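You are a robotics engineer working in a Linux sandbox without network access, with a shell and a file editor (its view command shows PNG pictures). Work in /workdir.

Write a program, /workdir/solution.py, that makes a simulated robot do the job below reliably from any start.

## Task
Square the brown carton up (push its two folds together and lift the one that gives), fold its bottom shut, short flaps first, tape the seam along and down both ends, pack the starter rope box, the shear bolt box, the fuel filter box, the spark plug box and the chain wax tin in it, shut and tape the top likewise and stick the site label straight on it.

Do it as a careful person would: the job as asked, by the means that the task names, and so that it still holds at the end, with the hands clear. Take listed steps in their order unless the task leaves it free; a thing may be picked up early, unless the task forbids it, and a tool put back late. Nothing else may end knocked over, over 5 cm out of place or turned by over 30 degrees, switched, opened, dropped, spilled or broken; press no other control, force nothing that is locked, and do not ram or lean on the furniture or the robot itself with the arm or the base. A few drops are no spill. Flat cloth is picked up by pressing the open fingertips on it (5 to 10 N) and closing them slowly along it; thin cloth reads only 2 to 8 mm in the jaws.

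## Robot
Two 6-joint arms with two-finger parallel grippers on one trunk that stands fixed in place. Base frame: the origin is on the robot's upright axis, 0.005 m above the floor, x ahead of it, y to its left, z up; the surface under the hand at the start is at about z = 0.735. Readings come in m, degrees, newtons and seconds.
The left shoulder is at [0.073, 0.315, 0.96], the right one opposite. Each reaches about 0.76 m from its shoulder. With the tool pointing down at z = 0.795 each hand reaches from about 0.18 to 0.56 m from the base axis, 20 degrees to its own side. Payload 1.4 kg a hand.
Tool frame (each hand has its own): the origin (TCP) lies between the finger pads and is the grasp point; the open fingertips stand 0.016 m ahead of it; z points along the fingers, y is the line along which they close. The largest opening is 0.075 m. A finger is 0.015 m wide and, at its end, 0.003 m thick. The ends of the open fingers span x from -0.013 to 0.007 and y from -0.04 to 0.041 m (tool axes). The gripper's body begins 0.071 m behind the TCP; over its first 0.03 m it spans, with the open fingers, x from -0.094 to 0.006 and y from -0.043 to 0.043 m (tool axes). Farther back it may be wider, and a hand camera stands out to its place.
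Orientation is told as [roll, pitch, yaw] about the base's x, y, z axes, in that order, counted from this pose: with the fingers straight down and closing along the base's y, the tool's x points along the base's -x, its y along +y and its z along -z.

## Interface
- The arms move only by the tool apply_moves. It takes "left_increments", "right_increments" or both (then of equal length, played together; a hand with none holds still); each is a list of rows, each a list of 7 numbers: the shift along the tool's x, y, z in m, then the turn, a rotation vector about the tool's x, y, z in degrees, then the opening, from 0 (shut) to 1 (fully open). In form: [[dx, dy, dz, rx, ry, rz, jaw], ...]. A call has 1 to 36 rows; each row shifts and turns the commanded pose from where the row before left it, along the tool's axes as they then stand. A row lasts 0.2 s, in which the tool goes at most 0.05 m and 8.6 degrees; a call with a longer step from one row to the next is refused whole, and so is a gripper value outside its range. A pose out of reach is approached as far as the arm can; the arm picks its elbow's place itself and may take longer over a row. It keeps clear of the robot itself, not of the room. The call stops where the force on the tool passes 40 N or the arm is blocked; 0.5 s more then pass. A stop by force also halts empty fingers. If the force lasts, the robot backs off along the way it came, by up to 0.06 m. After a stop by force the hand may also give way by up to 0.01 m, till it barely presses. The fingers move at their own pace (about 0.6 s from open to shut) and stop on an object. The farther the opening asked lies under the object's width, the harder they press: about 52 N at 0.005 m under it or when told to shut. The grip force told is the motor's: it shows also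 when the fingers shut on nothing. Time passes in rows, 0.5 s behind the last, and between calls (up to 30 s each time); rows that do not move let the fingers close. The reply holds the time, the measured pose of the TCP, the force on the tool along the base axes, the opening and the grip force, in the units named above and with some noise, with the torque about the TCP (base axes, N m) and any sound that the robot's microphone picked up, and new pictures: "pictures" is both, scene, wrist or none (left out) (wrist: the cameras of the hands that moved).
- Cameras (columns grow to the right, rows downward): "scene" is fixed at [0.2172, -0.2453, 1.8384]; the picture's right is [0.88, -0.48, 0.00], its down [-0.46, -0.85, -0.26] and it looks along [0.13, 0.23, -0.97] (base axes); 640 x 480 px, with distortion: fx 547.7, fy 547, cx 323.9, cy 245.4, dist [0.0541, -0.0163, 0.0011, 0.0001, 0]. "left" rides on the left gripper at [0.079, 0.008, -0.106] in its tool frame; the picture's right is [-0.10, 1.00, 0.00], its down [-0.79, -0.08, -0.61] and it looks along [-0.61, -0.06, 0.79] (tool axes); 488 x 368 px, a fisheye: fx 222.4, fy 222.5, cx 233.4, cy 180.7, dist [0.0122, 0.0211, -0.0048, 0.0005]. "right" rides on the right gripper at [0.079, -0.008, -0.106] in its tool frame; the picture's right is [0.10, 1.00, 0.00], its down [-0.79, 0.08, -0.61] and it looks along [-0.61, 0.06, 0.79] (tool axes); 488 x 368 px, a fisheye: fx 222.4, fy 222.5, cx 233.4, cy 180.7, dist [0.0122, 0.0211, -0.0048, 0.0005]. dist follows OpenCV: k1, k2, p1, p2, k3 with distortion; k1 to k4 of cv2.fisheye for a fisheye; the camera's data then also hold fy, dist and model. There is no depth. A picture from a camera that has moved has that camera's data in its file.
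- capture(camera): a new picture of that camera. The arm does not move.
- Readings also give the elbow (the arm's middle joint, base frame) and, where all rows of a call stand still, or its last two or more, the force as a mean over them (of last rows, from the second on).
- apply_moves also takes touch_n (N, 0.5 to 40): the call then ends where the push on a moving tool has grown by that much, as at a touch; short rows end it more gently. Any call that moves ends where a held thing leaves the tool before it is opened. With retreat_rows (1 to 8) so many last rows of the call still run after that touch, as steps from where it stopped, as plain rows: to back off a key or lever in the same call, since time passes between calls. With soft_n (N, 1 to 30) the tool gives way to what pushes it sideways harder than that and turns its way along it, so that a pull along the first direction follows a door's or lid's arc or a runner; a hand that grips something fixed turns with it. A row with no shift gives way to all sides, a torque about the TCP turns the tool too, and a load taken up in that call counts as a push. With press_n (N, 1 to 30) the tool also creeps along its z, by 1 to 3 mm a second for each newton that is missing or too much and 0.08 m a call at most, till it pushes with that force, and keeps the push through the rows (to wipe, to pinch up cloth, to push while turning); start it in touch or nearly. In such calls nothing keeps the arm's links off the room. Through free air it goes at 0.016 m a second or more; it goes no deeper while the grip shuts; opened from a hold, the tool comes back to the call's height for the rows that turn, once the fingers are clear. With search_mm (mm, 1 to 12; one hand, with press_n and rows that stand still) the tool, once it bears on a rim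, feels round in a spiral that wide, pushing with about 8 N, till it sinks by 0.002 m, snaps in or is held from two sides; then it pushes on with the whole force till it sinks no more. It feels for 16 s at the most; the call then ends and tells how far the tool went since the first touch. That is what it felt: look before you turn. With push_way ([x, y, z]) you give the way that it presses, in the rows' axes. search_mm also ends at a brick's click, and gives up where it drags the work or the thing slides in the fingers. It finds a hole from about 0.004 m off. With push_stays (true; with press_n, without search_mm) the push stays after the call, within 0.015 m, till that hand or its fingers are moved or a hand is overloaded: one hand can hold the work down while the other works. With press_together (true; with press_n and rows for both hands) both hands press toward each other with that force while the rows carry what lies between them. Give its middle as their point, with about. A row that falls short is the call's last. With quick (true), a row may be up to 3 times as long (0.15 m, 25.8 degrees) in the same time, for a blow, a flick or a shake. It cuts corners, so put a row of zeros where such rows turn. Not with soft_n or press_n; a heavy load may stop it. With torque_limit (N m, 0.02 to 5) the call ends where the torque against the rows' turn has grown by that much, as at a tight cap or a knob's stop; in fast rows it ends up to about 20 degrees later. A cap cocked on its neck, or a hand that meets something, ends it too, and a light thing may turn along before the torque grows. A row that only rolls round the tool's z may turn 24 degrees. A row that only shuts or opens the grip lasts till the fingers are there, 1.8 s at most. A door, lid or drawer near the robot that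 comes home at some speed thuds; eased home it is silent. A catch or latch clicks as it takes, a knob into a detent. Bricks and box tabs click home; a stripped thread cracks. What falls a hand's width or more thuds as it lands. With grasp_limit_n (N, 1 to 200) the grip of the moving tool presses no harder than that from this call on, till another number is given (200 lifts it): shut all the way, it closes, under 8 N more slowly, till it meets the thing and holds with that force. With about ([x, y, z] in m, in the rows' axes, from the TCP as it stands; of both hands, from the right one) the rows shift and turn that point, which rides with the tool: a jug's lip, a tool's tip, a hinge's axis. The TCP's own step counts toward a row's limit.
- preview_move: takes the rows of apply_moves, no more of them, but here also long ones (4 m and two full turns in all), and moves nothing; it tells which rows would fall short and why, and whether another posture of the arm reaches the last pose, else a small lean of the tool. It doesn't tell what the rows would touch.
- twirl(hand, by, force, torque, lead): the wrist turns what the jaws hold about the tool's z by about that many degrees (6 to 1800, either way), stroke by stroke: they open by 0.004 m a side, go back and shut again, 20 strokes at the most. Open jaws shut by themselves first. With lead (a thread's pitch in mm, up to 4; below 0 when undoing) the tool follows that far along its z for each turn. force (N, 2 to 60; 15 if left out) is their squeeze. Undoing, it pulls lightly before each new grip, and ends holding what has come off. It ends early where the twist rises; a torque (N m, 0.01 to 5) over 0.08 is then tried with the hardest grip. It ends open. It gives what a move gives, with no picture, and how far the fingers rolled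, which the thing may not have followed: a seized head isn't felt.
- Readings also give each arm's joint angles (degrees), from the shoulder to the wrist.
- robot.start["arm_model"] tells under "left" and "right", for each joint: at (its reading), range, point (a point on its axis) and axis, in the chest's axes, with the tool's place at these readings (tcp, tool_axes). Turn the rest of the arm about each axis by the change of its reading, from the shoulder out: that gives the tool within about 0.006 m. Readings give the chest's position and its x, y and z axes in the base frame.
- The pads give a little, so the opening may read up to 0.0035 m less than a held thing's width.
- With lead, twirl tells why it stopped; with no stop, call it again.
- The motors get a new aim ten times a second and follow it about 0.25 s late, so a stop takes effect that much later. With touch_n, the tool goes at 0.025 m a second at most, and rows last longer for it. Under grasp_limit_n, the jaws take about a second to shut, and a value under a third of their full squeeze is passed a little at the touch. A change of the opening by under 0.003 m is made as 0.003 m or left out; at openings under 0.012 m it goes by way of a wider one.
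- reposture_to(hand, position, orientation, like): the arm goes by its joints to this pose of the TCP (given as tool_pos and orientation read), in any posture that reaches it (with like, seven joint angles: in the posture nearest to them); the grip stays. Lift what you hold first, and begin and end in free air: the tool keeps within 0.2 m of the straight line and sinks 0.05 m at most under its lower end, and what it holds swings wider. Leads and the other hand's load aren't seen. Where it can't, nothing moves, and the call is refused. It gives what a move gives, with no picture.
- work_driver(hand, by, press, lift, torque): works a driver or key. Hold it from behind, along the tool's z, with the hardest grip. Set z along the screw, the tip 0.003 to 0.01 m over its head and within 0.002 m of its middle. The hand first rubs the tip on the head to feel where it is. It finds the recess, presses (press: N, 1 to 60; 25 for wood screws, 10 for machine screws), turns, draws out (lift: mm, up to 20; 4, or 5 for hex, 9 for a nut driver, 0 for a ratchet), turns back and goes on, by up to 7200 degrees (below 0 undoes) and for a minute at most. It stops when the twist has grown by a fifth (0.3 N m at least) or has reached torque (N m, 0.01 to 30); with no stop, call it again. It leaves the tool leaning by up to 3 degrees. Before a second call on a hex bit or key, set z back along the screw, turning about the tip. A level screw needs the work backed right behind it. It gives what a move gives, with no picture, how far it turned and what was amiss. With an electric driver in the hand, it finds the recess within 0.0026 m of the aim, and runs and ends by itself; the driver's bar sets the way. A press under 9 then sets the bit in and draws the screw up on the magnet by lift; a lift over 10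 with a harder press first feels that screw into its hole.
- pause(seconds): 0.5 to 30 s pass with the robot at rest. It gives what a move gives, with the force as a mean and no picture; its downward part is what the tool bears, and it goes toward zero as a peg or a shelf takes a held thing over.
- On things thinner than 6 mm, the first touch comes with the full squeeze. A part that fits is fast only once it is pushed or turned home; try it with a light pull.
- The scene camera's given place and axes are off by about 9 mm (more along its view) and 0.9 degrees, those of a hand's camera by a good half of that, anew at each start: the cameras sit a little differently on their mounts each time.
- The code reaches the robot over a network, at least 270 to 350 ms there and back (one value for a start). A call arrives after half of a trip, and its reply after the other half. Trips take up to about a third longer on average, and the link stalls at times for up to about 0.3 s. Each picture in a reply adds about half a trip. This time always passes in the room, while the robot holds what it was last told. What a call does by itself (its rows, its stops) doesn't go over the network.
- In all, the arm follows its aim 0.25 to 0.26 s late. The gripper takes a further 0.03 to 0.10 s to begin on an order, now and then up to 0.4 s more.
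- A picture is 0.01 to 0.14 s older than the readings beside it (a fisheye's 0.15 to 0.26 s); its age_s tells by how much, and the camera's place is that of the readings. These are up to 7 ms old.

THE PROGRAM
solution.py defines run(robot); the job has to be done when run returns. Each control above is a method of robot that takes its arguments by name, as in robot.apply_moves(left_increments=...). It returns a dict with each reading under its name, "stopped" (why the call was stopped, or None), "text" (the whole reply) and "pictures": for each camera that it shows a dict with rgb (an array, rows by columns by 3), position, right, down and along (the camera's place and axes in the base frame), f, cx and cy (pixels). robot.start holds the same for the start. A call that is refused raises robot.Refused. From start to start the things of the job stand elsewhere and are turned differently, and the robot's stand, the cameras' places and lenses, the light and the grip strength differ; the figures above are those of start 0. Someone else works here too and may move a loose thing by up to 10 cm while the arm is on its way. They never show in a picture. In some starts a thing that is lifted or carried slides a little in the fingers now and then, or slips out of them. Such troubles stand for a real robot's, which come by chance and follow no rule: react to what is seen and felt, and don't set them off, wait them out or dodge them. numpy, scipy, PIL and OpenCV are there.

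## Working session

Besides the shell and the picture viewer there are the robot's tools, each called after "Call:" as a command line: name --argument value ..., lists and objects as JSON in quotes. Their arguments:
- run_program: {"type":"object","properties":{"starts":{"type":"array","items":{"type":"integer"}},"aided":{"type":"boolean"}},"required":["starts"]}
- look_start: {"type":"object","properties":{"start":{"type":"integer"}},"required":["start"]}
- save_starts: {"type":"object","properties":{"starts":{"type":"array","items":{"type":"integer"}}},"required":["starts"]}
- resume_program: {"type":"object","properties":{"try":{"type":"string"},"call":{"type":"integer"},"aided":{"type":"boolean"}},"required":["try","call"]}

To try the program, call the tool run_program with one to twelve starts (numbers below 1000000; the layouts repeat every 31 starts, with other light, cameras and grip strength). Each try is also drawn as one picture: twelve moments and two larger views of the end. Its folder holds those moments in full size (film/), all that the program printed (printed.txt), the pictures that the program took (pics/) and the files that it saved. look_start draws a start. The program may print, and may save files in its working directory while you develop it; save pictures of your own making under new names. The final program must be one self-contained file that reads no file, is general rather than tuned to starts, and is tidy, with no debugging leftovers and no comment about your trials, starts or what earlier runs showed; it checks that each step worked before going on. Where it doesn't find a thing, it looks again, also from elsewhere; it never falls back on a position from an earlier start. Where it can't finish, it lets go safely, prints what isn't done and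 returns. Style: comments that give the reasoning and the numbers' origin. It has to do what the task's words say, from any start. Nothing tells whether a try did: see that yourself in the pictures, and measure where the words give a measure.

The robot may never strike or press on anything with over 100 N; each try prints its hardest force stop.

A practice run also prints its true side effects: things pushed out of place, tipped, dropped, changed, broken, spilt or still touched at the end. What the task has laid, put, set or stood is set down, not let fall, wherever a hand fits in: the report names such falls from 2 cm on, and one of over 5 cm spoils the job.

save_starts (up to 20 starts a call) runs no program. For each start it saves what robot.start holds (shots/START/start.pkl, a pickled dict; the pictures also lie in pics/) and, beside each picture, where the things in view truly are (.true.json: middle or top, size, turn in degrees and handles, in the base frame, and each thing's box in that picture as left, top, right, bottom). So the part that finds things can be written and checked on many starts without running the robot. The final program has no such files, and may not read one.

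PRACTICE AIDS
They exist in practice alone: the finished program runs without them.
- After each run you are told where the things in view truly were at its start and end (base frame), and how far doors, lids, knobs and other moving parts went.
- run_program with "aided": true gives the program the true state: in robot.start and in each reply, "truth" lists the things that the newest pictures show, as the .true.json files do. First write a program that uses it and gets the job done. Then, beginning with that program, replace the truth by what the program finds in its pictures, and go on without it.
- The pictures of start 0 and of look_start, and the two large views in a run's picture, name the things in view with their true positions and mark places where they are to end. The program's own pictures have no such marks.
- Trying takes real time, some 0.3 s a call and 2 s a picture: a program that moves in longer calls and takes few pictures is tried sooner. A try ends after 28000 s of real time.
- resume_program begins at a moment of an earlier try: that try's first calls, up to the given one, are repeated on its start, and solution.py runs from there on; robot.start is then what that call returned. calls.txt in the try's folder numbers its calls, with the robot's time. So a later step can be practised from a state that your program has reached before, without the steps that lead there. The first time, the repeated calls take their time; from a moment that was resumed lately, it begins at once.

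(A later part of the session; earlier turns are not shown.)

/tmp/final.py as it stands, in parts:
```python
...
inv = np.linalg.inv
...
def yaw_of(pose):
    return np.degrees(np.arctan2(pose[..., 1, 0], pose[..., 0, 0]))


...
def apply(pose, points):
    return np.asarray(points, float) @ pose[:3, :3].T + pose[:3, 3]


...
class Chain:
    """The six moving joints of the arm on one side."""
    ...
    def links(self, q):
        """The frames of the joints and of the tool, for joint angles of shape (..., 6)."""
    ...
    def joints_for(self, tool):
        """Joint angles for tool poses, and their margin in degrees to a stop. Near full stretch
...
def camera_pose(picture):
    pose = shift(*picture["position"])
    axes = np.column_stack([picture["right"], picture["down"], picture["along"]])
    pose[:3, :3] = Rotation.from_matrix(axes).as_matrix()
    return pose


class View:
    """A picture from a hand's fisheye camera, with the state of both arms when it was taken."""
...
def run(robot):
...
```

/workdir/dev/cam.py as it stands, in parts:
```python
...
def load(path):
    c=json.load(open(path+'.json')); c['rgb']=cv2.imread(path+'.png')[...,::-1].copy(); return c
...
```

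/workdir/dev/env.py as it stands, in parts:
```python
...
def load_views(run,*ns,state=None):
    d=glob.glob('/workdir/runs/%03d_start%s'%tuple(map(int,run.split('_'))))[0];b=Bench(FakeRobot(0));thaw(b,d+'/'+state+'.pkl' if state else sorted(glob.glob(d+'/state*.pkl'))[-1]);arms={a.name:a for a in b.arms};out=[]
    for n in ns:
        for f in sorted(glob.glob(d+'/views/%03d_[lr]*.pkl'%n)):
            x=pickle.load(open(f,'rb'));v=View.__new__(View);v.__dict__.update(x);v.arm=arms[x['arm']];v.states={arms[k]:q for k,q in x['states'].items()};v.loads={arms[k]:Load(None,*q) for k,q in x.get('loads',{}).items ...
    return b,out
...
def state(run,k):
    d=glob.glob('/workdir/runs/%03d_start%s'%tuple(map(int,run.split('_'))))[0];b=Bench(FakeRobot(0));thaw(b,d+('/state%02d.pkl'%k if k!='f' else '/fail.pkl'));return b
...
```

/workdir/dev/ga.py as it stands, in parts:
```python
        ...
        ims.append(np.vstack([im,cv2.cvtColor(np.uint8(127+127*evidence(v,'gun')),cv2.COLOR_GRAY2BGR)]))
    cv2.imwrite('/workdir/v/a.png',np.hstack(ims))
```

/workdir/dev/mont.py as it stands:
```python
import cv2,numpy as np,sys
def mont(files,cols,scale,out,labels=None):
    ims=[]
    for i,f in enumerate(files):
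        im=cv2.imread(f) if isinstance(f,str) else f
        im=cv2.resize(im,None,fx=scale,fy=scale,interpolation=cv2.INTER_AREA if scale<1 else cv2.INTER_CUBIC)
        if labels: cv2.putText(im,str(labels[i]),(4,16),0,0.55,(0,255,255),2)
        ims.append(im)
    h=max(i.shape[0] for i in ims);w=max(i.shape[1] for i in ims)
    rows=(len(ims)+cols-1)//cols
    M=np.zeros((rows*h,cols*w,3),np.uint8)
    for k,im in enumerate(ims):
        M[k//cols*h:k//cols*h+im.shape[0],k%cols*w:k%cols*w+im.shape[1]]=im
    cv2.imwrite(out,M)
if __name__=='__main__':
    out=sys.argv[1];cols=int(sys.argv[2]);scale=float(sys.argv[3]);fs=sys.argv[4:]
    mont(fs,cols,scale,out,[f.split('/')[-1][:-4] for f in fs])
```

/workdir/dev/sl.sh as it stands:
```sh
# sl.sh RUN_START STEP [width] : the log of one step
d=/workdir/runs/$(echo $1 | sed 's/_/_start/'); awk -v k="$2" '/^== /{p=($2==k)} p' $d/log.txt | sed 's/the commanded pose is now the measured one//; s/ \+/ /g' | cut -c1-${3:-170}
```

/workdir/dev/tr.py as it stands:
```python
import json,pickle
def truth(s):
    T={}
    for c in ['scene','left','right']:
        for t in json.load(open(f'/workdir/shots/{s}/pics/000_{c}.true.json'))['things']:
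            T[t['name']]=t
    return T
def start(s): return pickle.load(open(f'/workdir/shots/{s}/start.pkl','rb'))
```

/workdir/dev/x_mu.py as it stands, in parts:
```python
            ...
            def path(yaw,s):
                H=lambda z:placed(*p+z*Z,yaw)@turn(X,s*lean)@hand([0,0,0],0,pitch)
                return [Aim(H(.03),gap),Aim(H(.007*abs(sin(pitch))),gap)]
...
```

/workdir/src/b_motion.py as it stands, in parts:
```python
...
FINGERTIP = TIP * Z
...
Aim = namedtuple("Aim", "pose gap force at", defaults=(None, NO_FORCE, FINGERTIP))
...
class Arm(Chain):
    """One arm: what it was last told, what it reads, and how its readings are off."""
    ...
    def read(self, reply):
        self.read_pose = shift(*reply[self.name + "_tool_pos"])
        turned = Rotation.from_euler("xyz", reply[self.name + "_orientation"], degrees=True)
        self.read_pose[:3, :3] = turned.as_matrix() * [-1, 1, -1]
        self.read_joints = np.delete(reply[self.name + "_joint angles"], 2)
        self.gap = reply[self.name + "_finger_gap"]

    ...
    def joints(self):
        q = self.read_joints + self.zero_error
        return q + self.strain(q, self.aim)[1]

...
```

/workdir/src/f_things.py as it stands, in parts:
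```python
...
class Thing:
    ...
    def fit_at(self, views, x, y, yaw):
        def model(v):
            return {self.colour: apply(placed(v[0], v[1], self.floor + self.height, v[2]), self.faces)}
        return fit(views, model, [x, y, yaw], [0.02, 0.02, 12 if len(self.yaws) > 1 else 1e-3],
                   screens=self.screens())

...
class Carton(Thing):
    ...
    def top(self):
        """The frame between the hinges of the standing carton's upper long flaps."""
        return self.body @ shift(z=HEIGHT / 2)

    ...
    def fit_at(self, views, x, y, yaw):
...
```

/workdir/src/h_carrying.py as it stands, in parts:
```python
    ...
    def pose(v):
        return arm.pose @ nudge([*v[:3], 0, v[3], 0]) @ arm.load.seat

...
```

View /workdir/runs/162_start223/film.png

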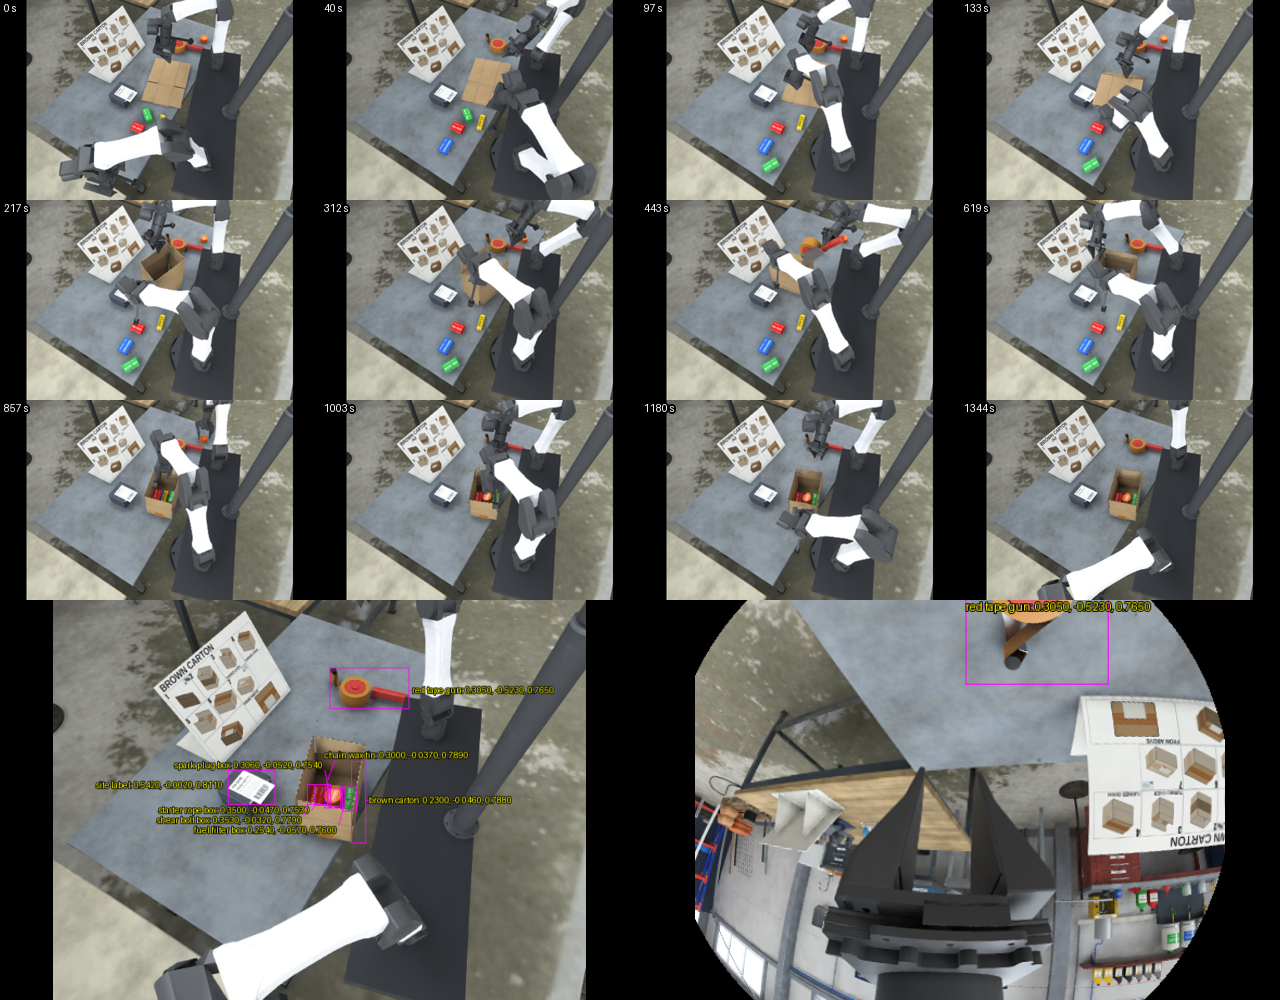

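```bash
cd /workdir && cat src/k_flaps.py; grep -n "class Carton" -A175 src/f_things.py
```

```text
# ---------------------------------------------------------------- folding the flaps

WAY_BACK = 6  # so many of a path's last aims let the flap rise again
HALF_FOLDED = 48  # where a flap comes to rest that has been pushed level


def hinge_of(top, flap, arm):
    """The frame in the hinge of a flap that is on an arm's side; odd ones are short."""
    return top @ (shift(0, arm.side * LONG / 2, -CARD) if flap % 2 else shift(y=arm.side * SHORT / 2))


def fold_stages(flap):
    """The flap's angle, the push (a crease takes about 1.8 N m a metre), and how far the fingertip
    is out and up from where it pushes."""
    push = 4.5 if flap % 2 else 7
    return [(0, 0, 0.012, 0.06), (0, 0, 0.012, 0), (0, 0, 0, 0), (4, push / 2, 0, 0),
            *((angle, push, 0, 0) for angle in range(15, 91, 15)), (91, 1.3 * push, 0, 0),
            (75, push / 3, 0, 0), (60, 0, 0, 0), (45, 0, 0, 0), (35, 0, 0.004, 0), (25, 0, 0.012, 0),
            (15, 0, 0.012, 0.06)]


def folding_paths(top, flap, arm):
    for pitch, lean in itertools.product((15, 28, 3), (30, 40)):
        yield abs(pitch - 15) / 1e4 + (lean - 30) / 3000, [
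            astride(hinge_of(top, flap, arm), arm, apply(turn(X, angle), [0, CARD + out, 0.056]) + up * Z,
                    (push * cos(angle), push * sin(max(angle, 20))), pitch, lean, 0.036)
            for angle, push, out, up in fold_stages(flap)]


def backing_paths(top, flap, arm, folded):
    """The other hand takes the push: low on its own flap, or on the wall once that flap is folded."""
    height, rise, gap, leans = (-0.014, 1, OPENING, (48, 57)) if folded else (0.02, 1.5, 0.05, (20, 28))
    for pitch, lean in itertools.product((15, 28, 3), leans):
        yield abs(pitch - 15) / 1e4 + (lean - leans[0]) / 3000, [
            astride(hinge_of(top, flap, arm), arm, np.array([0, CARD + out, height + rise * up]),
                    (push * cos(angle), 0), pitch, lean, gap) for angle, push, out, up in fold_stages(flap)]


def overfolding_paths(top, arm):
    """Bent right down into the carton, the short flaps spring back to level. The fingers are shut
    and have their straight side toward the hinge."""
    for yaw in (90, 82, 74):
        def at(angle, force, out=0.0):
            pitch = np.interp(angle, [61, 90, 140, 155], [46, 36, 23, 16])
            flap = hinge_of(top, 1, arm) @ turn(X, arm.side * angle)
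            tip = apply(flap, [0, arm.side * (CARD + out + 0.0075 * abs(cos(pitch + angle))), 0.054])
            return Aim(hand(tip, yaw_of(top) - arm.side * yaw, pitch), 0, -arm.side * force * flap[:3, 1])
        yield (90 - yaw) / 3000, [
            at(35, 0, 0.06), at(42, 0), at(55, 2), *(at(angle, 4.5) for angle in (70, 85, 100, 120, 140, 155)),
            at(140, 1), at(120, 0), at(100, 0), at(75, 0), at(50, 0, 0.03), at(35, 0, 0.06)]


def flap_needs(bench, height, short):
    """The left flap goes first."""
    top = placed(0, 0, height, 90 * short)
    return [Need(arm, list(paths)) for arm in bench.arms for paths in
            [folding_paths(top, short, arm), backing_paths(top, short, arm, arm is bench.left),
             overfolding_paths(top, arm)][:2 + short]]


def push_flaps(bench, paths_for, flaps, angle):
    """Follow paths after which some flaps should rest at an angle. Held down for some seconds, a
    crease springs back less. Returns views of the carton."""
    carton = bench.carton
    paths = bench.reach_for_carton(paths_for, "fold the flaps")
    bench.move({arm: path[:-WAY_BACK] for arm, path in paths.items()}, speed=0.055, rest=25)
    LOG('  folded', STATE(bench), TRUE())
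    short_by = max(arm.miss[2] for arm in paths)
    bench.move({arm: path[-WAY_BACK:] for arm, path in paths.items()}, speed=0.06)
    if short_by > 0.025:
        raise Failed("a flap did not give")
    carton.flaps[flaps] = angle
    views = bench.views_of(carton.body[:3, 3], bench.arms)
    bench.find(carton, views)
    return views


def fold_flaps(bench):
    """Push the flaps on both sides level, one after the other: pushed at once, only the weaker of
    them would give. Returns their numbers."""
    carton = bench.carton
    flaps = [(round(yaw_of(inv(carton.pose) @ ahead(carton.pose)) / 90) + 1 + arm.side) % 4 for arm in bench.arms]
    for worker, flap in zip(bench.arms, flaps):
        def paths_for(arm):
            top = ahead(carton.top)
            return (folding_paths(top, flap, arm) if arm is worker else
                    backing_paths(top, flap, arm, carton.flaps[flap ^ 2] > HALF_FOLDED / 2))
        if carton.flaps[flap] < HALF_FOLDED - 12:
            views = push_flaps(bench, paths_for, flap, HALF_FOLDED)
            unfolded = carton.at(carton.pose)
            unfolded.flaps[flap] = 0
            stands = coloured(views, "card", *(apply(carton.pose, each.faces) for each in (unfolded, carton)))
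            LOG('  stands', stands)
            if stands > 0.3:
                carton.become(unfolded)
                raise Failed("a flap still stands")
    return flaps
167:class Carton(Thing):
168-    """The carton, with its frame on the table under its middle. It changes shape: corner is the
169-    angle between its walls, flaps how far each is folded in, and tilt how it rests."""
170-
171-    name, colour, height = "carton", "card", 0.0
172-    outline = 450  # more than one corner of it
173-
174-    def __init__(self):
175-        self.pose, self.neighbours = None, []
176-        self.yaws = range(-135, -40, 5)  # flat, it lies with its folds to the left and right
177-        self.corner, self.flaps, self.tilt = 2.0, np.zeros(8), turn(X, 90)
178-        self.taped = False  # whether the flaps at +z are
179-
180-    def at(self, pose):
181-        """A likeness of the carton at another pose."""
182-        other = copy.copy(self)
183-        other.pose, other.flaps = pose, self.flaps.copy()
184-        return other
185-
186-    def become(self, other):
187-        vars(self).update(vars(other))
188-
189-    def shut(self):
190-        """Its likeness with the upper flaps taped down."""
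191-        other = self.at(self.pose)
192-        other.corner, other.flaps[:4], other.taped = 90.0, 90, True
193-        return other
194-
195-    def tipped(self, goal):
196-        """Its likeness after a quarter turn away from the robot. When it then stands, its ends are
197-        renamed so that +z is up."""
198-        other = self.at(goal)
199-        other.tilt = (turn(Y, 90) @ inv(ahead(self.pose)) @ self.pose @ self.tilt).round()
200-        if other.tilt[2, 2] < 0:
201-            other.tilt, other.flaps = other.tilt @ turn(Y, 180), np.roll(self.flaps, 4)
202-            other.corner, other.taped = 180 - self.corner, False
203-        if other.tilt[2, 2] > 0:
204-            other.pose, other.tilt = goal @ other.tilt, np.eye(4)
205-        other.yaws = yaw_of(other.pose) + np.arange(-40, 41, 8)
206-        return other
207-
208-    @property
209-    def stands(self):
210-        return self.tilt[2, 2] > 0.5
211-
212-    @property
213-    def is_tube(self):
214-        """Whether it still lies on a long wall, as it did when it was flat."""
215-        return np.allclose(self.tilt, turn(X, 90))
216-
217-    def holds(self, pose):
218-        return (np.abs(inv(self.pose) @ pose)[:2, 3] < [LONG / 2, SHORT / 2]).all()
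219-
220-    def shape(self, corner, flaps):
221-        faces = apply(self.tilt, carton_faces(corner, flaps))
222-        return faces - faces[..., 2].min() * Z
223-
224-    @property
225-    def faces(self):
226-        return self.shape(self.corner, self.flaps)
227-
228-    @property
229-    def boxes(self):
230-        return [np.c_[self.faces.min((0, 1)), self.faces.max((0, 1))].ravel()]
231-
232-    @property
233-    def body(self):
234-        """The frame in its middle."""
235-        return resting(self.pose, self.tilt, carton_faces(self.corner, self.flaps))
236-
237-    @property
238-    def top(self):
239-        """The frame between the hinges of the standing carton's upper long flaps."""
240-        return self.body @ shift(z=HEIGHT / 2)
241-
242-    def blocks(self):
243-        if self.pose is None:
244-            return []
245-        return [block(-length / 2, length / 2, -CARD, 0, 0, depth, self.body @ pose)
246-                for pose, length, depth in carton_panels(self.corner, self.flaps)]
247-
248-    def fit_at(self, views, x, y, yaw):
249-        def model(v):
250-            return {"card": apply(placed(v[0], v[1], 0, v[2]),
251-                                  self.shape(v[3], np.r_[v[4:], self.flaps[4:]]))}
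252-        # Shut flaps hold the walls square; the farther a flap was bent, the less sure is its angle.
253-        doubt = [0.03, 0.03, 10, 10 if self.flaps.max() < 80 else 0.5,
254-                 *np.where(self.taped, 0.01, 2 + self.flaps[:4] / 10)]
255-        return fit(views, model, [x, y, yaw, self.corner, *self.flaps[:4]], doubt, FROM_AFAR, self.screens())
256-
257-    def take(self, values):
258-        super().take(values)
259-        self.corner, self.flaps[:4] = values[3] if values[3] > AJAR else 2.0, values[4:]
260-        self.yaws = values[2] + np.arange(-80, 81, 8)
261-
262-    def merit(self, found):
263-        """Turned by a quarter it has much the same outline, so less turn counts for more."""
264-        return found.match - (0 if self.pose is None else abs(wrap(found.values[2] - yaw_of(self.pose))) / 900)
265-
266-    def fits_on(self, views, free):
267-        """Once it is no longer flat, the ground plan tells its place only roughly. Until it is
268-        tipped up, it may have opened by any angle."""
269-        if self.pose is None:
270-            return super().fits_on(views, free)
271-        other, fits = self.at(self.pose), []
272-        on_the_spot = [(*self.pose[:2, 3], yaw_of(self.pose) + turned) for turned in (-45, 0, 45)]
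273-        for corner in (2, 25, 55, 85) if self.is_tube else [self.corner]:
274-            other.corner = corner
275-            fits += [other.fit_at(views, *covering(views, "card", other.faces, *guess))
276-                     for guess in other.guesses(views, free)[:2] + on_the_spot]
277-        return fits
```

```bash
cd /workdir && ls runs/162_start223/pics | grep left.png | tail -26 | tr '\n' ' '; cat > dev/pp.py <<'E'
# pp.py RUN_START cols name ... -> v/a.png   (pictures of an unaided run, upright)
import sys,cv2,numpy as np
r,s=sys.argv[1].split('_');c=int(sys.argv[2]);I=[]
for n in sys.argv[3:]:
    im=np.ascontiguousarray(cv2.imread('/workdir/runs/%03d_start%s/pics/%03d_%s.png'%(int(r),s,int(n[:-1]),{'l':'left','r':'right'}[n[-1]]))[::-1,::-1])
    cv2.putText(im,n,(4,18),0,.6,(0,255,255),2);I.append(im)
I+=[I[0]*0]*(-len(I)%c)
cv2.imwrite('/workdir/v/a.png',np.vstack([np.hstack(I[k:k+c]) for k in range(0,len(I),c)]))
E
python3 dev/pp.py 162_223 3 432l 437l 440l 432r 437r 440r
```

```text
340_left.png 346_left.png 351_left.png 353_left.png 358_left.png 361_left.png 366_left.png 371_left.png 374_left.png 379_left.png 382_left.png 387_left.png 389_left.png 394_left.png 400_left.png 405_left.png 407_left.png 412_left.png 414_left.png 420_left.png 425_left.png 430_left.png 432_left.png 437_left.png 440_left.png 445_left.png 
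```

View /workdir/v/a.png

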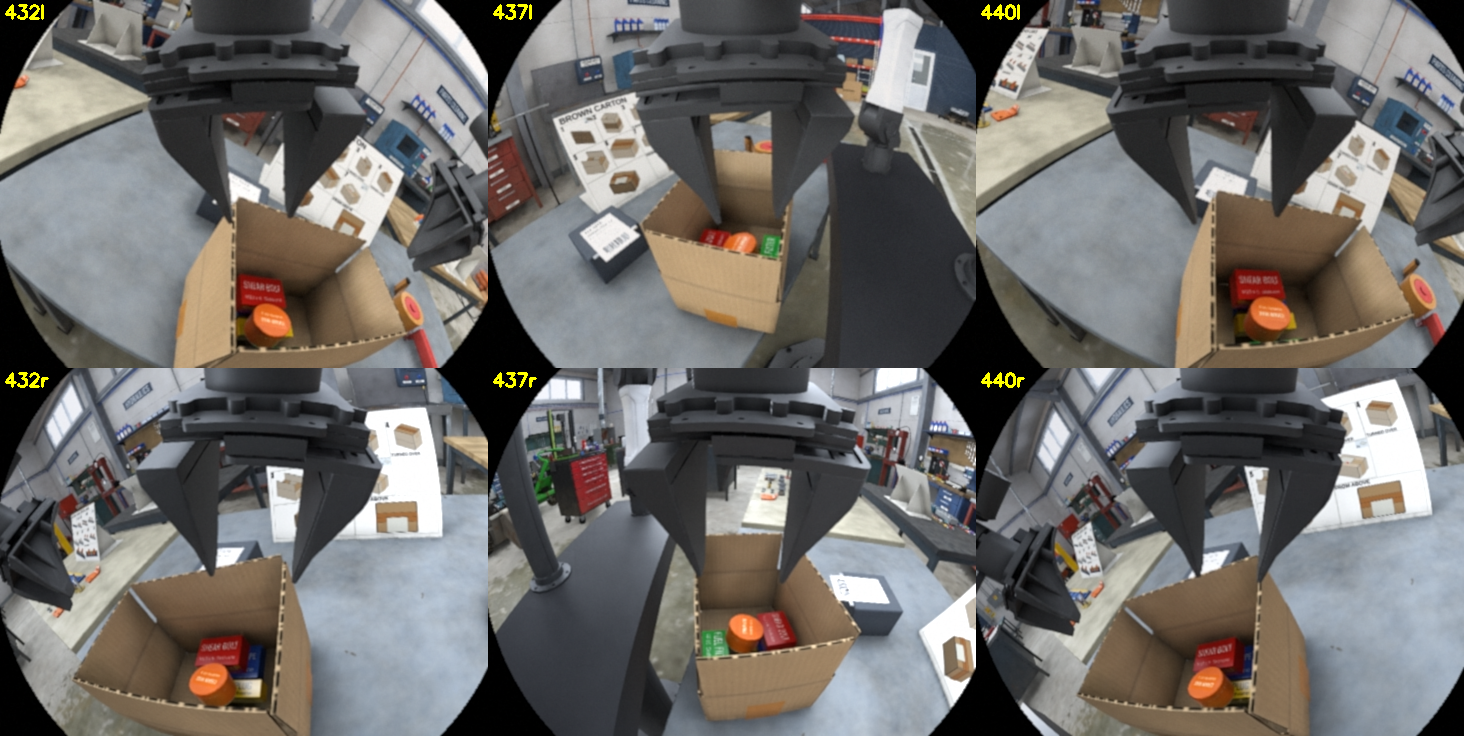

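Call:
run_program --starts '[223,227,233]' --aided true

```text
start 223: the program ran to its end; ended at 1346 s after 399 calls; force stops 0; side effects: none; picture: runs/163_start223/film.png
truly, at the start (base frame, m): brown carton middle [0.339, -0.128, 0.737], turned -89.0 degrees; starter rope box middle [0.447, 0.28, 0.748], turned 78.0 degrees; brown carton inside top [0.294, -0.128, 0.814], turned -89.0 degrees; shear bolt box middle [0.419, 0.166, 0.751], turned -9.0 degrees; fuel filter box middle [0.389, 0.079, 0.755], turned -55.0 degrees; spark plug box middle [0.301, 0.1, 0.749], turned -90.0 degrees; chain wax tin middle [0.166, -0.647, 0.753], turned -74.0 degrees; site label middle [0.542, -0.002, 0.811], turned -105.0 degrees; brown carton back wall middle [0.341, -0.277, 0.746], turned to 178.0 degrees (shut 90.0, open 0.0); brown carton back bottom flap middle [0.252, -0.278, 0.746], turned to 0.0 degrees (shut 90.0, open 0.0); brown carton back top flap middle [0.429, -0.276, 0.746], turned to 0.0 degrees (shut 90.0, open 0.0); brown carton front bottom flap middle [0.25, -0.129, 0.737], turned to 0.0 degrees (shut 90.0, open 0.0); brown carton left wall middle [0.339, -0.092, 0.744], turned to 2.0 degrees (shut 90.0, open 0.0); brown carton left bottom flap middle [0.254, -0.093, 0.744], turned to 0.0 degrees (shut 90.0, open 0.0); brown carton front top flap middle [0.428, -0.127, 0.737], turned to 0.0 degrees (shut 90.0, open 0.0); brown carton left top flap middle [0.423, -0.092, 0.744], turned to 0.0 degrees (shut 90.0, open 0.0)
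truly, at the end (base frame, m): brown carton middle [0.454, -0.096, 0.788], turned 2.0 degrees; site label middle [0.489, -0.14, 0.84], turned -88.0 degrees; red tape gun middle [0.303, -0.523, 0.765], turned -4.0 degrees
truly, parts that move: brown carton back wall turns from 90 (shut) to 0 (open) degrees: 178 at the start, 45 to 178 on the way, 87.7 at the end; brown carton back bottom flap turns from 90 (shut) to 0 (open) degrees: 0 at the start, -2.2 to 90.5 on the way, 90 at the end; brown carton back top flap turns from 90 (shut) to 0 (open) degrees: 0 at the start, -0.7 to 90.5 on the way, 90.4 at the end; brown carton front bottom flap turns from 90 (shut) to 0 (open) degrees: 0 at the start, -1.5 to 90.5 on the way, 90 at the end; brown carton left wall turns from 90 (shut) to 0 (open) degrees: 2 at the start, 2 to 135 on the way, 92.3 at the end; brown carton left bottom flap turns from 90 (shut) to 0 (open) degrees: 0 at the start, 0 to 158.3 on the way, 89.7 at the end; brown carton front top flap turns from 90 (shut) to 0 (open) degrees: 0 at the start, 0 to 90.5 on the way, 90.4 at the end; brown carton left top flap turns from 90 (shut) to 0 (open) degrees: 0 at the start, -1.9 to 161.3 on the way, 96.1 at the end
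Once more, since there is no room to tip the carton.
Once more, since the tape has not run from end to end in one piece.
Once more, since a part of the seam is bare.

start 227: the program ran to its end; ended at 1204 s after 357 calls; force stops 0; side effects: none; picture: runs/163_start227/film.png
truly, at the start (base frame, m): brown carton middle [0.426, 0.021, 0.737], turned -101.0 degrees; starter rope box middle [0.487, 0.37, 0.747], turned -33.0 degrees; brown carton inside top [0.382, 0.029, 0.814], turned -101.0 degrees; shear bolt box middle [0.371, 0.429, 0.75], turned -177.0 degrees; fuel filter box middle [0.416, 0.199, 0.754], turned 159.0 degrees; spark plug box middle [0.403, 0.295, 0.748], turned 174.0 degrees; chain wax tin middle [0.207, -0.452, 0.753], turned 79.0 degrees; site label middle [0.569, 0.213, 0.811], turned -101.0 degrees; brown carton back bottom flap middle [0.311, -0.11, 0.746], turned to 0.0 degrees (shut 90.0, open 0.0); brown carton right bottom flap middle [0.308, -0.146, 0.74], turned to -0.0 degrees (shut 90.0, open 0.0); brown carton back wall middle [0.398, -0.127, 0.746], turned to 178.0 degrees (shut 90.0, open 0.0); brown carton front bottom flap middle [0.339, 0.037, 0.737], turned to 0.0 degrees (shut 90.0, open 0.0); brown carton right wall middle [0.392, -0.162, 0.74], turned to 2.0 degrees (shut 90.0, open 0.0); brown carton left bottom flap middle [0.349, 0.071, 0.744], turned to 0.0 degrees (shut 90.0, open 0.0); brown carton left wall middle [0.432, 0.055, 0.744], turned to 2.0 degrees (shut 90.0, open 0.0); brown carton back top flap middle [0.486, -0.143, 0.746], turned to 0.0 degrees (shut 90.0, open 0.0)
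truly, at the end (base frame, m): brown carton middle [0.418, 0.047, 0.788], turned 21.0 degrees; site label middle [0.459, -0.018, 0.84], turned -69.0 degrees; red tape gun middle [0.402, -0.349, 0.764], turned -4.0 degrees
truly, parts that move: brown carton back bottom flap turns from 90 (shut) to 0 (open) degrees: 0 at the start, -6.6 to 90.6 on the way, 90 at the end; brown carton right bottom flap turns from 90 (shut) to 0 (open) degrees: -0 at the start, -0 to 159.8 on the way, 89.7 at the end; brown carton back wall turns from 90 (shut) to 0 (open) degrees: 178 at the start, 45 to 178 on the way, 90.6 at the end; brown carton front bottom flap turns from 90 (shut) to 0 (open) degrees: 0 at the start, -1.5 to 90.7 on the way, 90 at the end; brown carton right wall turns from 90 (shut) to 0 (open) degrees: 2 at the start, 2 to 135 on the way, 89.4 at the end; brown carton left bottom flap turns from 90 (shut) to 0 (open) degrees: 0 at the start, 0 to 160.9 on the way, 89.7 at the end; brown carton left wall turns from 90 (shut) to 0 (open) degrees: 2 at the start, 2 to 135 on the way, 89.4 at the end; brown carton back top flap turns from 90 (shut) to 0 (open) degrees: 0 at the start, -0.6 to 90.8 on the way, 90.6 at the end
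Once more, since a move ended early (stopped in row 6 (left hand): the held thing left the tool; the commanded pose is now the measured one).

start 233: the program ran to its end; ended at 1203 s after 359 calls; force stops 0; side effects: none; picture: runs/163_start233/film.png
truly, at the start (base frame, m): brown carton middle [0.497, 0.008, 0.749], turned -94.0 degrees; starter rope box middle [0.668, 0.324, 0.759], turned 161.0 degrees; brown carton inside top [0.453, 0.011, 0.826], turned -94.0 degrees; shear bolt box middle [0.466, 0.366, 0.762], turned 62.0 degrees; fuel filter box middle [0.513, 0.233, 0.766], turned 7.0 degrees; spark plug box middle [0.43, 0.241, 0.76], turned -104.0 degrees; chain wax tin middle [0.47, -0.524, 0.765], turned 138.0 degrees; site label middle [0.653, 0.2, 0.823], turned -113.0 degrees; brown carton back bottom flap middle [0.399, -0.135, 0.758], turned to 0.0 degrees (shut 90.0, open 0.0); brown carton front bottom flap middle [0.408, 0.014, 0.749], turned to 0.0 degrees (shut 90.0, open 0.0); brown carton back wall middle [0.487, -0.141, 0.758], turned to 178.0 degrees (shut 90.0, open 0.0); brown carton left bottom flap middle [0.415, 0.049, 0.756], turned to 0.0 degrees (shut 90.0, open 0.0); brown carton left wall middle [0.499, 0.043, 0.756], turned to 2.0 degrees (shut 90.0, open 0.0); brown carton back top flap middle [0.576, -0.147, 0.758], turned to 0.0 degrees (shut 90.0, open 0.0); brown carton front top flap middle [0.586, 0.003, 0.749], turned to 0.0 degrees (shut 90.0, open 0.0); brown carton left top flap middle [0.584, 0.038, 0.756], turned to 0.0 degrees (shut 90.0, open 0.0)
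truly, at the end (base frame, m): brown carton middle [0.468, 0.008, 0.8], turned 10.0 degrees; site label middle [0.476, -0.038, 0.852], turned -81.0 degrees; red tape gun middle [0.499, -0.359, 0.776], turned 3.0 degrees
truly, parts that move: brown carton back bottom flap turns from 90 (shut) to 0 (open) degrees: 0 at the start, -6 to 90.5 on the way, 90 at the end; brown carton front bottom flap turns from 90 (shut) to 0 (open) degrees: 0 at the start, -1.5 to 90.5 on the way, 90 at the end; brown carton back wall turns from 90 (shut) to 0 (open) degrees: 178 at the start, 45 to 178 on the way, 87.7 at the end; brown carton left bottom flap turns from 90 (shut) to 0 (open) degrees: 0 at the start, 0 to 160.1 on the way, 89.7 at the end; brown carton left wall turns from 90 (shut) to 0 (open) degrees: 2 at the start, 2 to 135 on the way, 92.3 at the end; brown carton back top flap turns from 90 (shut) to 0 (open) degrees: 0 at the start, -1.2 to 90.4 on the way, 90.3 at the end; brown carton front top flap turns from 90 (shut) to 0 (open) degrees: 0 at the start, -0.9 to 90.5 on the way, 90.4 at the end; brown carton left top flap turns from 90 (shut) to 0 (open) degrees: 0 at the start, 0 to 157.4 on the way, 93.6 at the end
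```

```bash
cd /workdir; sh dev/sl.sh 163_223 13 170; grep "^==" runs/163_start223/log.txt | tr '\n' ' '; echo; awk 'NR>=270 && NR<=320{printf "%s:%s ", $1,$2}' runs/162_start223/calls.txt; echo; grep -v apply_moves runs/162_start223/calls.txt | head; grep -n "def astride" -A14 src/*.py
```

```text
== 13 fold the top's short flaps #261 t=878 cpu=108
 spot [ 0.32 -0.052] -90 0.015 here
 fit #263 carton [ 0.318 -0.053] [-90 88 2 1 3 5] m0.76 1009 d[-2 0 1] lbf=90 lw=92 brown=[0.248, -0.05] 90
 folded |l e[-2 -1 -5] 1d F[ 1 -2 5] g36 |r e[-2 -2 -4] 1d F[0 1 0] g49 lw=92 rbf=92 rtf=92 brown=[0.248, -0.05] 90
 fit #268 carton [ 0.318 -0.053] [-90 88 1 1 2 57] m0.90 1005 d[1 0 0] lbf=89 lw=92 rbf=92 rtf=53 brown=[0.248, -0.05] 90
 stands -0.9771176
 fit #270 carton [ 0.318 -0.052] [-90 88 0 2 3 58] m0.58 1115 d[0 1 0] lw=92 rbf=92 rtf=53 brown=[0.248, -0.05] 90
 folded |l e[-2 0 -1] 0d F[0 0 1] g75 |r e[ 3 -3 0] 1d F[ 0 -1 8] g37 ltf=87 lw=92 rbf=92 rtf=53 brown=[0.248, -0.05] 90
 fit #275 carton [ 0.318 -0.053] [-90 88 0 54 1 57] m0.89 1224 d[ 0 -1 0] lbf=89 ltf=50 lw=92 rbf=92 rtf=53 brown=[0.248, -0.05] 90
 stands -0.9450745
 fit #277 carton [ 0.319 -0.053] [-90 88 1 55 0 56] m0.71 1285 d[1 0 0] bbf=90 lbf=89 ltf=50 lw=92 rtf=53 brown=[0.248, -0.05] 90
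 folded |l e[-3 8 -3] 2d F[-1 0 2] g0 |r e[ -3 -10 -5] 2d F[0 2 1] g0 bbf=90 fbf=90 lbf=89 ltf=161 lw=92 rtf=159 brown=[0.248, -0.05] 90
 fit #283 carton [ 0.318 -0.053] [-90 88 0 95 1 94] m0.89 1257 d[-1 0 1] lbf=89 ltf=96 lw=92 rbf=92 rtf=95 brown=[0.248, -0.05] 90
== 0 look round #0 t=0 cpu=0 == 1 square the carton up #18 t=46 cpu=11 == 2 stand it on end #43 t=136 cpu=23 == 3 fold the bottom's short flaps #59 t=216 cpu=58 == 4 fold the bottom's long flaps #80 t=301 cpu=62 == 5 tape the bottom #102 t=381 cpu=68 == 6 lay the tape gun down #156 t=548 cpu=72 == 7 turn the carton over #160 t=561 cpu=74 == 8 pack the starter rope box #176 t=618 cpu=82 == 9 pack the shear bolt box #209 t=719 cpu=90 == 10 pack the fuel filter box #222 t=757 cpu=94 == 11 pack the spark plug box #235 t=797 cpu=98 == 12 pack the chain wax tin #248 t=833 cpu=101 == 13 fold the top's short flaps #261 t=878 cpu=108 == 14 fold the top's long flaps #283 t=964 cpu=112 == 15 tape the top #305 t=1046 cpu=118 == 16 put the tape gun back #359 t=1209 cpu=122 == 17 lay the label on #363 t=1221 cpu=122 == 18 press it down #385 t=1284 cpu=126 == 19 take the hands away #398 t=1340 cpu=128 == END #399 t=1346 
270:921.5 271:922.5 272:931.0 273:934.6 274:939.0 275:943.1 276:944.1 277:945.5 278:946.5 279:951.2 280:952.2 281:960.7 282:964.3 283:968.7 284:972.4 285:973.4 286:978.0 287:979.1 288:987.5 289:991.1 290:995.5 291:1000.2 292:1001.2 293:1002.7 294:1003.8 295:1009.2 296:1012.7 297:1013.7 298:1016.3 299:1018.5 300:1019.5 301:1024.1 302:1025.1 303:1031.0 304:1032.0 305:1040.4 306:1044.0 307:1048.5 308:1053.2 309:1054.2 310:1059.3 311:1060.3 312:1068.8 313:1072.4 314:1076.8 315:1081.4 316:1082.4 317:1083.9 318:1085.0 319:1087.1 320:1089.6 
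src/j_spots.py:135:def astride(hinge, arm, place, push, pitch, lean, gap):
src/j_spots.py-136-    """Open jaws that push inward and down with the outer pad; the fingers' shells would slip."""
src/j_spots.py-137-    return touching(hinge, place * [1, arm.side, 1], turn(X, -arm.side * lean) @ hand(0 * Z, 0, pitch),
src/j_spots.py-138-                    [0.006, arm.side * gap / 2, TIP], [0, -arm.side * push[0], -push[1]], gap)
src/j_spots.py-139-
src/j_spots.py-140-
src/j_spots.py-141-def clasping_paths(frames, arm, width=SHORT):
src/j_spots.py-142-    """Both hands hold the carton between their outer pads, just under its upper edges, and take the
src/j_spots.py-143-    point between them through some frames. Under a squeeze of 9 N the soft wrists would buckle."""
src/j_spots.py-144-    # How far the pads are out and up from where they hold, and the squeeze.
src/j_spots.py-145-    closing = [(0.012, 0.06, 0), (0.012, 0, 0), (0, 0, 0)]
src/j_spots.py-146-    stages = [*((frames[0], *stage) for stage in closing), *((frame, 0, 0, 5) for frame in frames),
src/j_spots.py-147-              *((frames[-1], *stage) for stage in closing[::-1])]
src/j_spots.py-148-    for pitch, lean in itertools.product((15, 28, 3, 40), (48, 57)):
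src/j_spots.py-149-        yield abs(pitch - 15) / 1e4 + (lean - 48) / 3000, [
```

```bash
cd /workdir && ls runs/162_start223/pics | grep png | sed 's/.png//;s/_left/l/;s/_right/r/' | tr '\n' ' ' | cut -c300-; echo; python3 dev/pp.py 162_223 3 340l 346l 351l 340r 346r 351r
```

```text
 127l 127r 133l 133r 135r 142l 142r 143r 165l 169l 169r 170r 190l 193l 195l 199r 201l 201r 206l 206r 209l 209r 217l 217r 219l 227l 231l 231r 236l 236r 240l 248l 248r 249l 253l 255l 262l 262r 263l 266l 269l 276l 276r 277l 280l 283l 290l 290r 291l 294l 296r 304l 304r 305r 308r 310l 310r 316l 316r 318l 318r 323l 323r 328l 328r 333l 333r 335l 335r 340l 340r 346l 346r 351l 351r 353l 353r 358l 358r 361l 361r 366l 366r 371l 371r 374l 374r 379l 379r 382l 382r 387l 387r 389l 389r 394l 394r 400l 400r 405l 405r 407l 407r 412l 412r 414l 414r 420l 420r 425l 425r 430l 430r 432l 432r 437l 437r 440l 440r 445l 445r 
```

View /workdir/v/a.png

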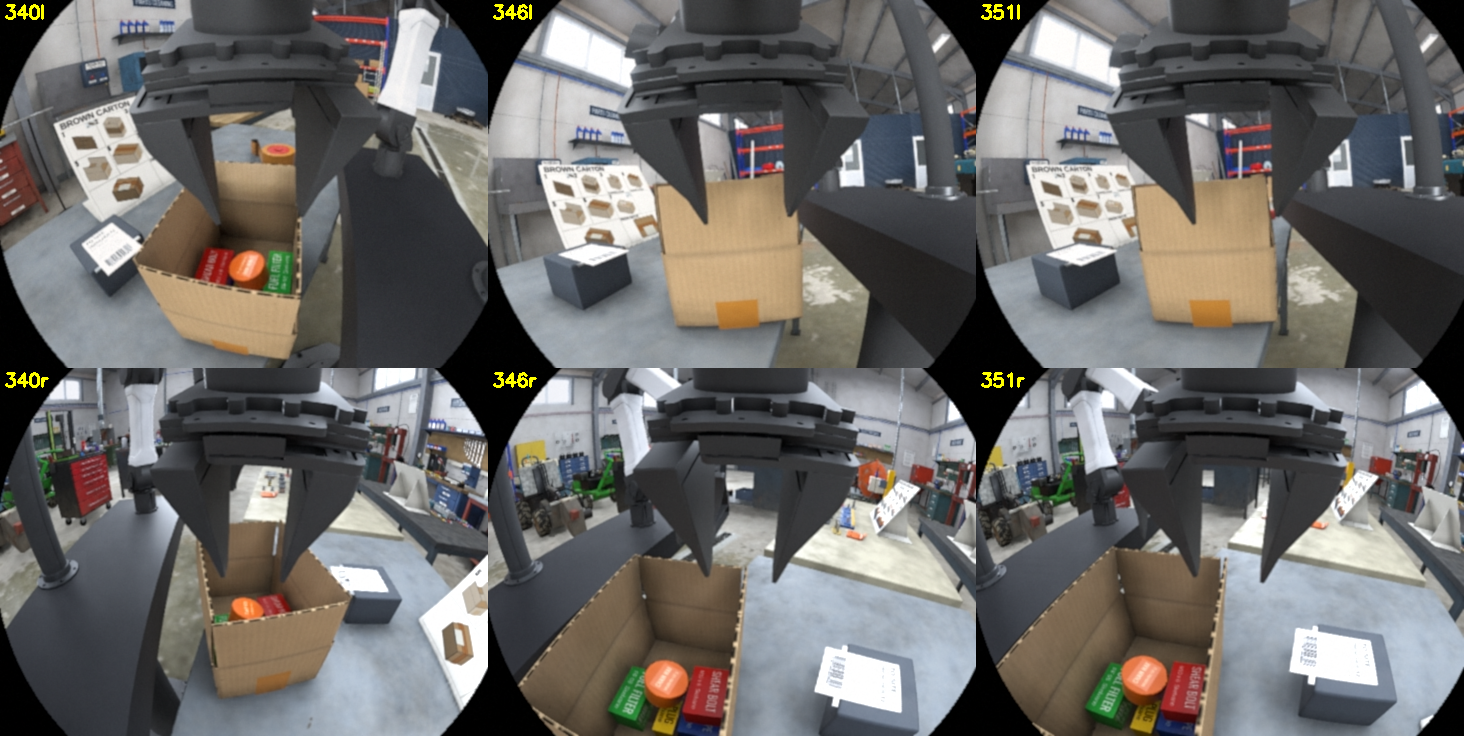

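```bash
cd /workdir && grep -n "class View" -A50 src/c_cameras.py | head -90; grep -n "def load_views" -A16 dev/env.py; grep -n "^def state" -A8 dev/env.py; grep -n "^def outline" -A8 dev/env.py;  grep -n "^def start" -A4 dev/env.py
```

```text
12:class View:
13-    """A picture from a hand's fisheye camera, with the state of both arms when it was taken."""
14-
15-    def __init__(self, picture, arm, arms):
16-        self.rgb = np.ascontiguousarray(picture["rgb"], np.uint8)
17-        self.focal = np.array([picture["f"], picture["fy"]])
18-        self.centre = np.array([picture["cx"], picture["cy"]])
19-        self.lens = np.r_[picture["dist"][::-1], 1]
20-        self.arm = arm
21-        self.states = {each: (each.joints - each.zero_error, each.gap) for each in arms}
22-        self.loads = {each: each.load for each in arms}
23-        self.maps = {}
24-        self.place()
25-
26-    def joints(self, arm):
27-        return self.states[arm][0] + arm.zero_error
28-
29-    def place(self):
30-        self.pose = self.arm.links(self.joints(self.arm))[-1] @ self.arm.mount
31-        self.inverse = inv(self.pose)
32-
33-    def project(self, points):
34-        return self.pixels(apply(self.inverse, points))
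35-
36-    def pixels(self, points):
37-        """Where points of the camera's frame show."""
38-        angle = np.minimum(np.arctan2(norm(points[..., :2]), points[..., 2]), 1.6)
39-        radius = angle * np.polyval(self.lens, angle ** 2)
40-        return unit(points[..., :2]) * radius[..., None] * self.focal + self.centre
41-
42-    def rays(self, pixels):
43-        flat = (pixels - self.centre) / self.focal
44-        angles = np.linspace(0, 1.6, 400)
45-        angle = np.interp(norm(flat), angles * np.polyval(self.lens, angles ** 2), angles)[..., None]
46-        return np.concatenate([unit(flat) * np.sin(angle), np.cos(angle)], -1)
47-
48-
49-def features(view, sisters):
50-    """SIFT features as rays and descriptors. What stays dark in all pictures of one camera is its
51-    own gripper or the lens's rim, and is left out."""
52-    usual = np.percentile([other.rgb[..., 1] for other in sisters], 85, axis=0)
53-    free = cv2.erode(np.uint8(usual > 0.6 * np.median(usual)), np.ones((9, 9)))
54-    sift = cv2.SIFT_create(1500, contrastThreshold=0.015)
55-    points, marks = sift.detectAndCompute(cv2.cvtColor(view.rgb, cv2.COLOR_RGB2GRAY), free)
56-    # OpenCV's doubling of the picture moves its key points by a quarter of a pixel.
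57-    return (view.rays(np.array([point.pt for point in points]) - 0.25),
58-            np.sqrt(marks / marks.sum(1, keepdims=True)))
59-
60-
61-def matches(one, two, pose_one, pose_two):
62-    """Index pairs of features that look alike and agree with one motion of the camera."""
72:def load_views(run,*ns,state=None):
73-    d=glob.glob('/workdir/runs/%03d_start%s'%tuple(map(int,run.split('_'))))[0];b=Bench(FakeRobot(0));thaw(b,d+'/'+state+'.pkl' if state else sorted(glob.glob(d+'/state*.pkl'))[-1]);arms={a.name:a for a in b.arms};out=[]
74-    for n in ns:
75-        for f in sorted(glob.glob(d+'/views/%03d_[lr]*.pkl'%n)):
76-            x=pickle.load(open(f,'rb'));v=View.__new__(View);v.__dict__.update(x);v.arm=arms[x['arm']];v.states={arms[k]:q for k,q in x['states'].items()};v.loads={arms[k]:Load(None,*q) for k,q in x.get('loads',{}).items()};v.place();out.append(v)
77-    return b,out
78-def topview(b,extra=(),k=330):
79-    im=np.full((int(.95*k),int(1.6*k),3),40,np.uint8)
80-    def px(P): P=np.asarray(P);return np.int32(np.c_[(.85-P[:,1])*k,(.95-P[:,0])*k])
81-    def hull(bl): return cv2.convexHull(px(apply(bl[0],np.array(list(itertools.product((-1,1),repeat=3)))*bl[1])))
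82-    if b.table is not None: cv2.fillPoly(im,[px(apply(b.table,TABLE_TOP[0]))],(110,110,110))
83-    C=dict(white=(230,230,230),card=(100,150,190),gun=(60,60,220),blue=(255,80,0),red=(0,0,255),green=(0,200,0),yellow=(0,230,230),orange=(0,130,255))
84-    for t in b.things:
85-        for bl in t.blocks(): cv2.fillPoly(im,[hull(bl)],C[t.colour])
86-    for bl in list(extra)+CHEST: cv2.polylines(im,[hull(bl)],True,(255,0,255),1)
87-    return im
88-def state(run,k):
88:def state(run,k):
89-    d=glob.glob('/workdir/runs/%03d_start%s'%tuple(map(int,run.split('_'))))[0];b=Bench(FakeRobot(0));thaw(b,d+('/state%02d.pkl'%k if k!='f' else '/fail.pkl'));return b
90-def watch(b):
91-    "dry bench that prints the least distance between the arms in two-handed moves"
92-    m=b.move
93-    def mv(paths,speed=.12,**k):
94-        if speed<.2 and max(map(len,paths.values()))>1:
95-            P={a:paths.get(a,[a.aim]) for a in b.arms};n=max(map(len,P.values()));d=[]
96-            for i in range(n):
26:def outline(im,v,faces,col=(255,0,255)):
27-    cv2.drawContours(im,cv2.findContours(silhouette(v,faces),cv2.RETR_LIST,cv2.CHAIN_APPROX_NONE)[0],-1,col,1)
28-class FakeRobot:
29-    class Refused(Exception): pass
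30-    def __init__(s,n): s.start=start(n)
31-def replay_survey(s):
32-    views,arms,d=load_survey(s,False);b=Bench(FakeRobot(s));b.left,b.right=b.arms=arms;it=iter(views)
33-    for v in views:v.maps={}
34-    b.swing=lambda *a,**k:None;b.look=lambda *a:[next(it),next(it)]
```

```bash
cd /workdir && cat >> dev/env.py <<'E'
def pic_views(b,run,n):
    "views rebuilt from the pictures of an unaided run; b from an aided run of the same start"
    import json
    d='/workdir/runs/%03d_start%s/pics/'%tuple(map(int,run.split('_')));P={}
    for a in b.arms:
        f=d+'%03d_%s'%(n,a.name)
        if os.path.exists(f+'.png'):
            p=json.load(open(f+'.json'));p['rgb']=cv2.imread(f+'.png')[...,::-1];P[a]=p
            m0=Arm(a.name,start(0)).mount
            a.read_joints=Chain(a.side).joints_for(camera_pose(p)@inv(m0))[0];a.aim=Aim(a.links(a.read_joints)[-1],.04);a.aim=Aim(a.pose,.04);a.gap=.04
    return [View(p,a,b.arms) for a,p in P.items()]
E
python3 - <<'E'
exec(open('/workdir/dev/env.py').read())
import os
b=state('163_223',13);c=b.carton;print(c.pose.round(3),c.flaps,c.top[2,3])
for n in (304,310,316,318,323,328,333,335,340,346,351,353,358,361,432,440):
    V=pic_views(b,'162_223',n);f=c.fit_at(V,*c.pose[:2,3],yaw_of(c.pose))
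    print(n,[(a.tip*1e3).round() for a in b.arms],f.values.round(3),'%.2f'%f.match)
for n in (263,270):
    _,V=load_views('163_223',n);print(n,[(apply(v.arm.links(v.joints(v.arm))[-1],FINGERTIP)*1e3).round() for v in V])
E
awk 'NR>=261 && NR<=277{printf "%s:%s ", $1,$2}' runs/163_start223/calls.txt; echo;  awk 'NR>=255 && NR<=272{printf "%s:%s ", $1,$2}' runs/162_start223/calls.txt
```

```text
[[-0.011  1.     0.     0.32 ]
 [-1.    -0.011  0.    -0.052]
 [ 0.     0.     1.     0.   ]
 [ 0.     0.     0.     1.   ]] [ 0.659 -1.122  2.637  3.784 90.    90.    90.    90.   ] 0.10500004603661911
304 [array([273., 205., 177.]), array([321., -51., 223.])] [  0.32   -0.055 -90.323  88.231   2.979  -1.125   4.472   3.15 ] 0.77
310 [array([322.,  55., 224.]), array([ 324., -159.,  219.])] [  0.318  -0.055 -90.705  88.063   4.373   0.133   3.727   3.956] 0.83
316 [array([258.,  51., 242.]), array([ 285., -165.,  244.])] [  0.314  -0.072 -87.628  88.343   4.39    1.026   2.566   6.103] 0.92
318 [array([312.,  31., 218.]), array([ 325., -182.,  224.])] [  0.316  -0.071 -86.815  87.962   3.951   0.867   4.154   4.392] 0.71
323 [array([258.,  35., 239.]), array([ 279., -181.,  244.])] [  0.311  -0.056 -87.312  88.193   2.123   0.573   2.402   3.226] 0.84
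328 [array([309.,  55., 227.]), array([ 322., -158.,  217.])] [  0.312  -0.055 -86.843  87.939   2.957   0.816   4.105   5.814] 0.69
333 [array([253.,  51., 236.]), array([ 279., -166.,  243.])] [  0.307  -0.071 -84.638  88.187   3.539   0.501   1.735   5.708] 0.92
335 [array([300.,  32., 216.]), array([ 326., -182.,  224.])] [  0.31   -0.071 -83.993  87.958   3.535   2.832   4.18    4.651] 0.76
340 [array([253.,  35., 235.]), array([ 275., -181.,  244.])] [  0.301  -0.048 -83.634  88.055   4.457  -0.165   1.072   4.349] 0.84
346 [array([267., 145., 153.]), array([379., -39., 232.])] [  0.3    -0.046 -84.18   88.552   6.327  -1.123   1.583   4.308] 0.77
351 [array([267., 145., 153.]), array([396., -49., 219.])] [  0.308  -0.05  -89.914  88.385   6.274  -1.073  -0.121   5.172] 0.84
353 [array([309.,  61., 224.]), array([ 315., -153.,  218.])] [  0.309  -0.051 -89.495  88.066   4.219  -0.267   3.496   5.473] 0.68
358 [array([251.,  55., 236.]), array([ 277., -162.,  244.])] [  0.305  -0.067 -86.929  88.304   3.921   0.561   1.694   5.68 ] 0.80
361 [array([302.,  35., 217.]), array([ 317., -178.,  223.])] [  0.307  -0.067 -86.487  87.979   3.543   0.98    3.484   4.914] 0.69
432 [array([308.,  62., 225.]), array([ 313., -153.,  221.])] [  0.307  -0.05  -89.497  88.12    4.854  -0.075   2.894   5.302] 0.77
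440 [array([302.,  38., 217.]), array([ 314., -178.,  225.])] [  0.306  -0.066 -86.392  88.059   3.762   1.133   3.184   4.224] 0.67
263 [array([329.,  58., 226.]), array([ 322., -156.,  218.])]
270 [array([323.,  48., 173.]), array([ 322., -165.,  222.])]
261:878.4 262:884.7 263:885.7 264:894.2 265:897.8 266:902.2 267:906.8 268:907.9 269:912.3 270:913.4 271:921.8 272:924.8 273:928.8 274:932.9 275:933.9 276:938.2 277:939.3 
255:862.5 256:868.0 257:875.0 258:876.0 259:877.3 260:882.1 261:886.1 262:887.1 263:893.3 264:894.3 265:902.7 266:906.3 267:910.8 268:915.4 269:916.4 270:921.5 271:922.5 272:931.0 
```

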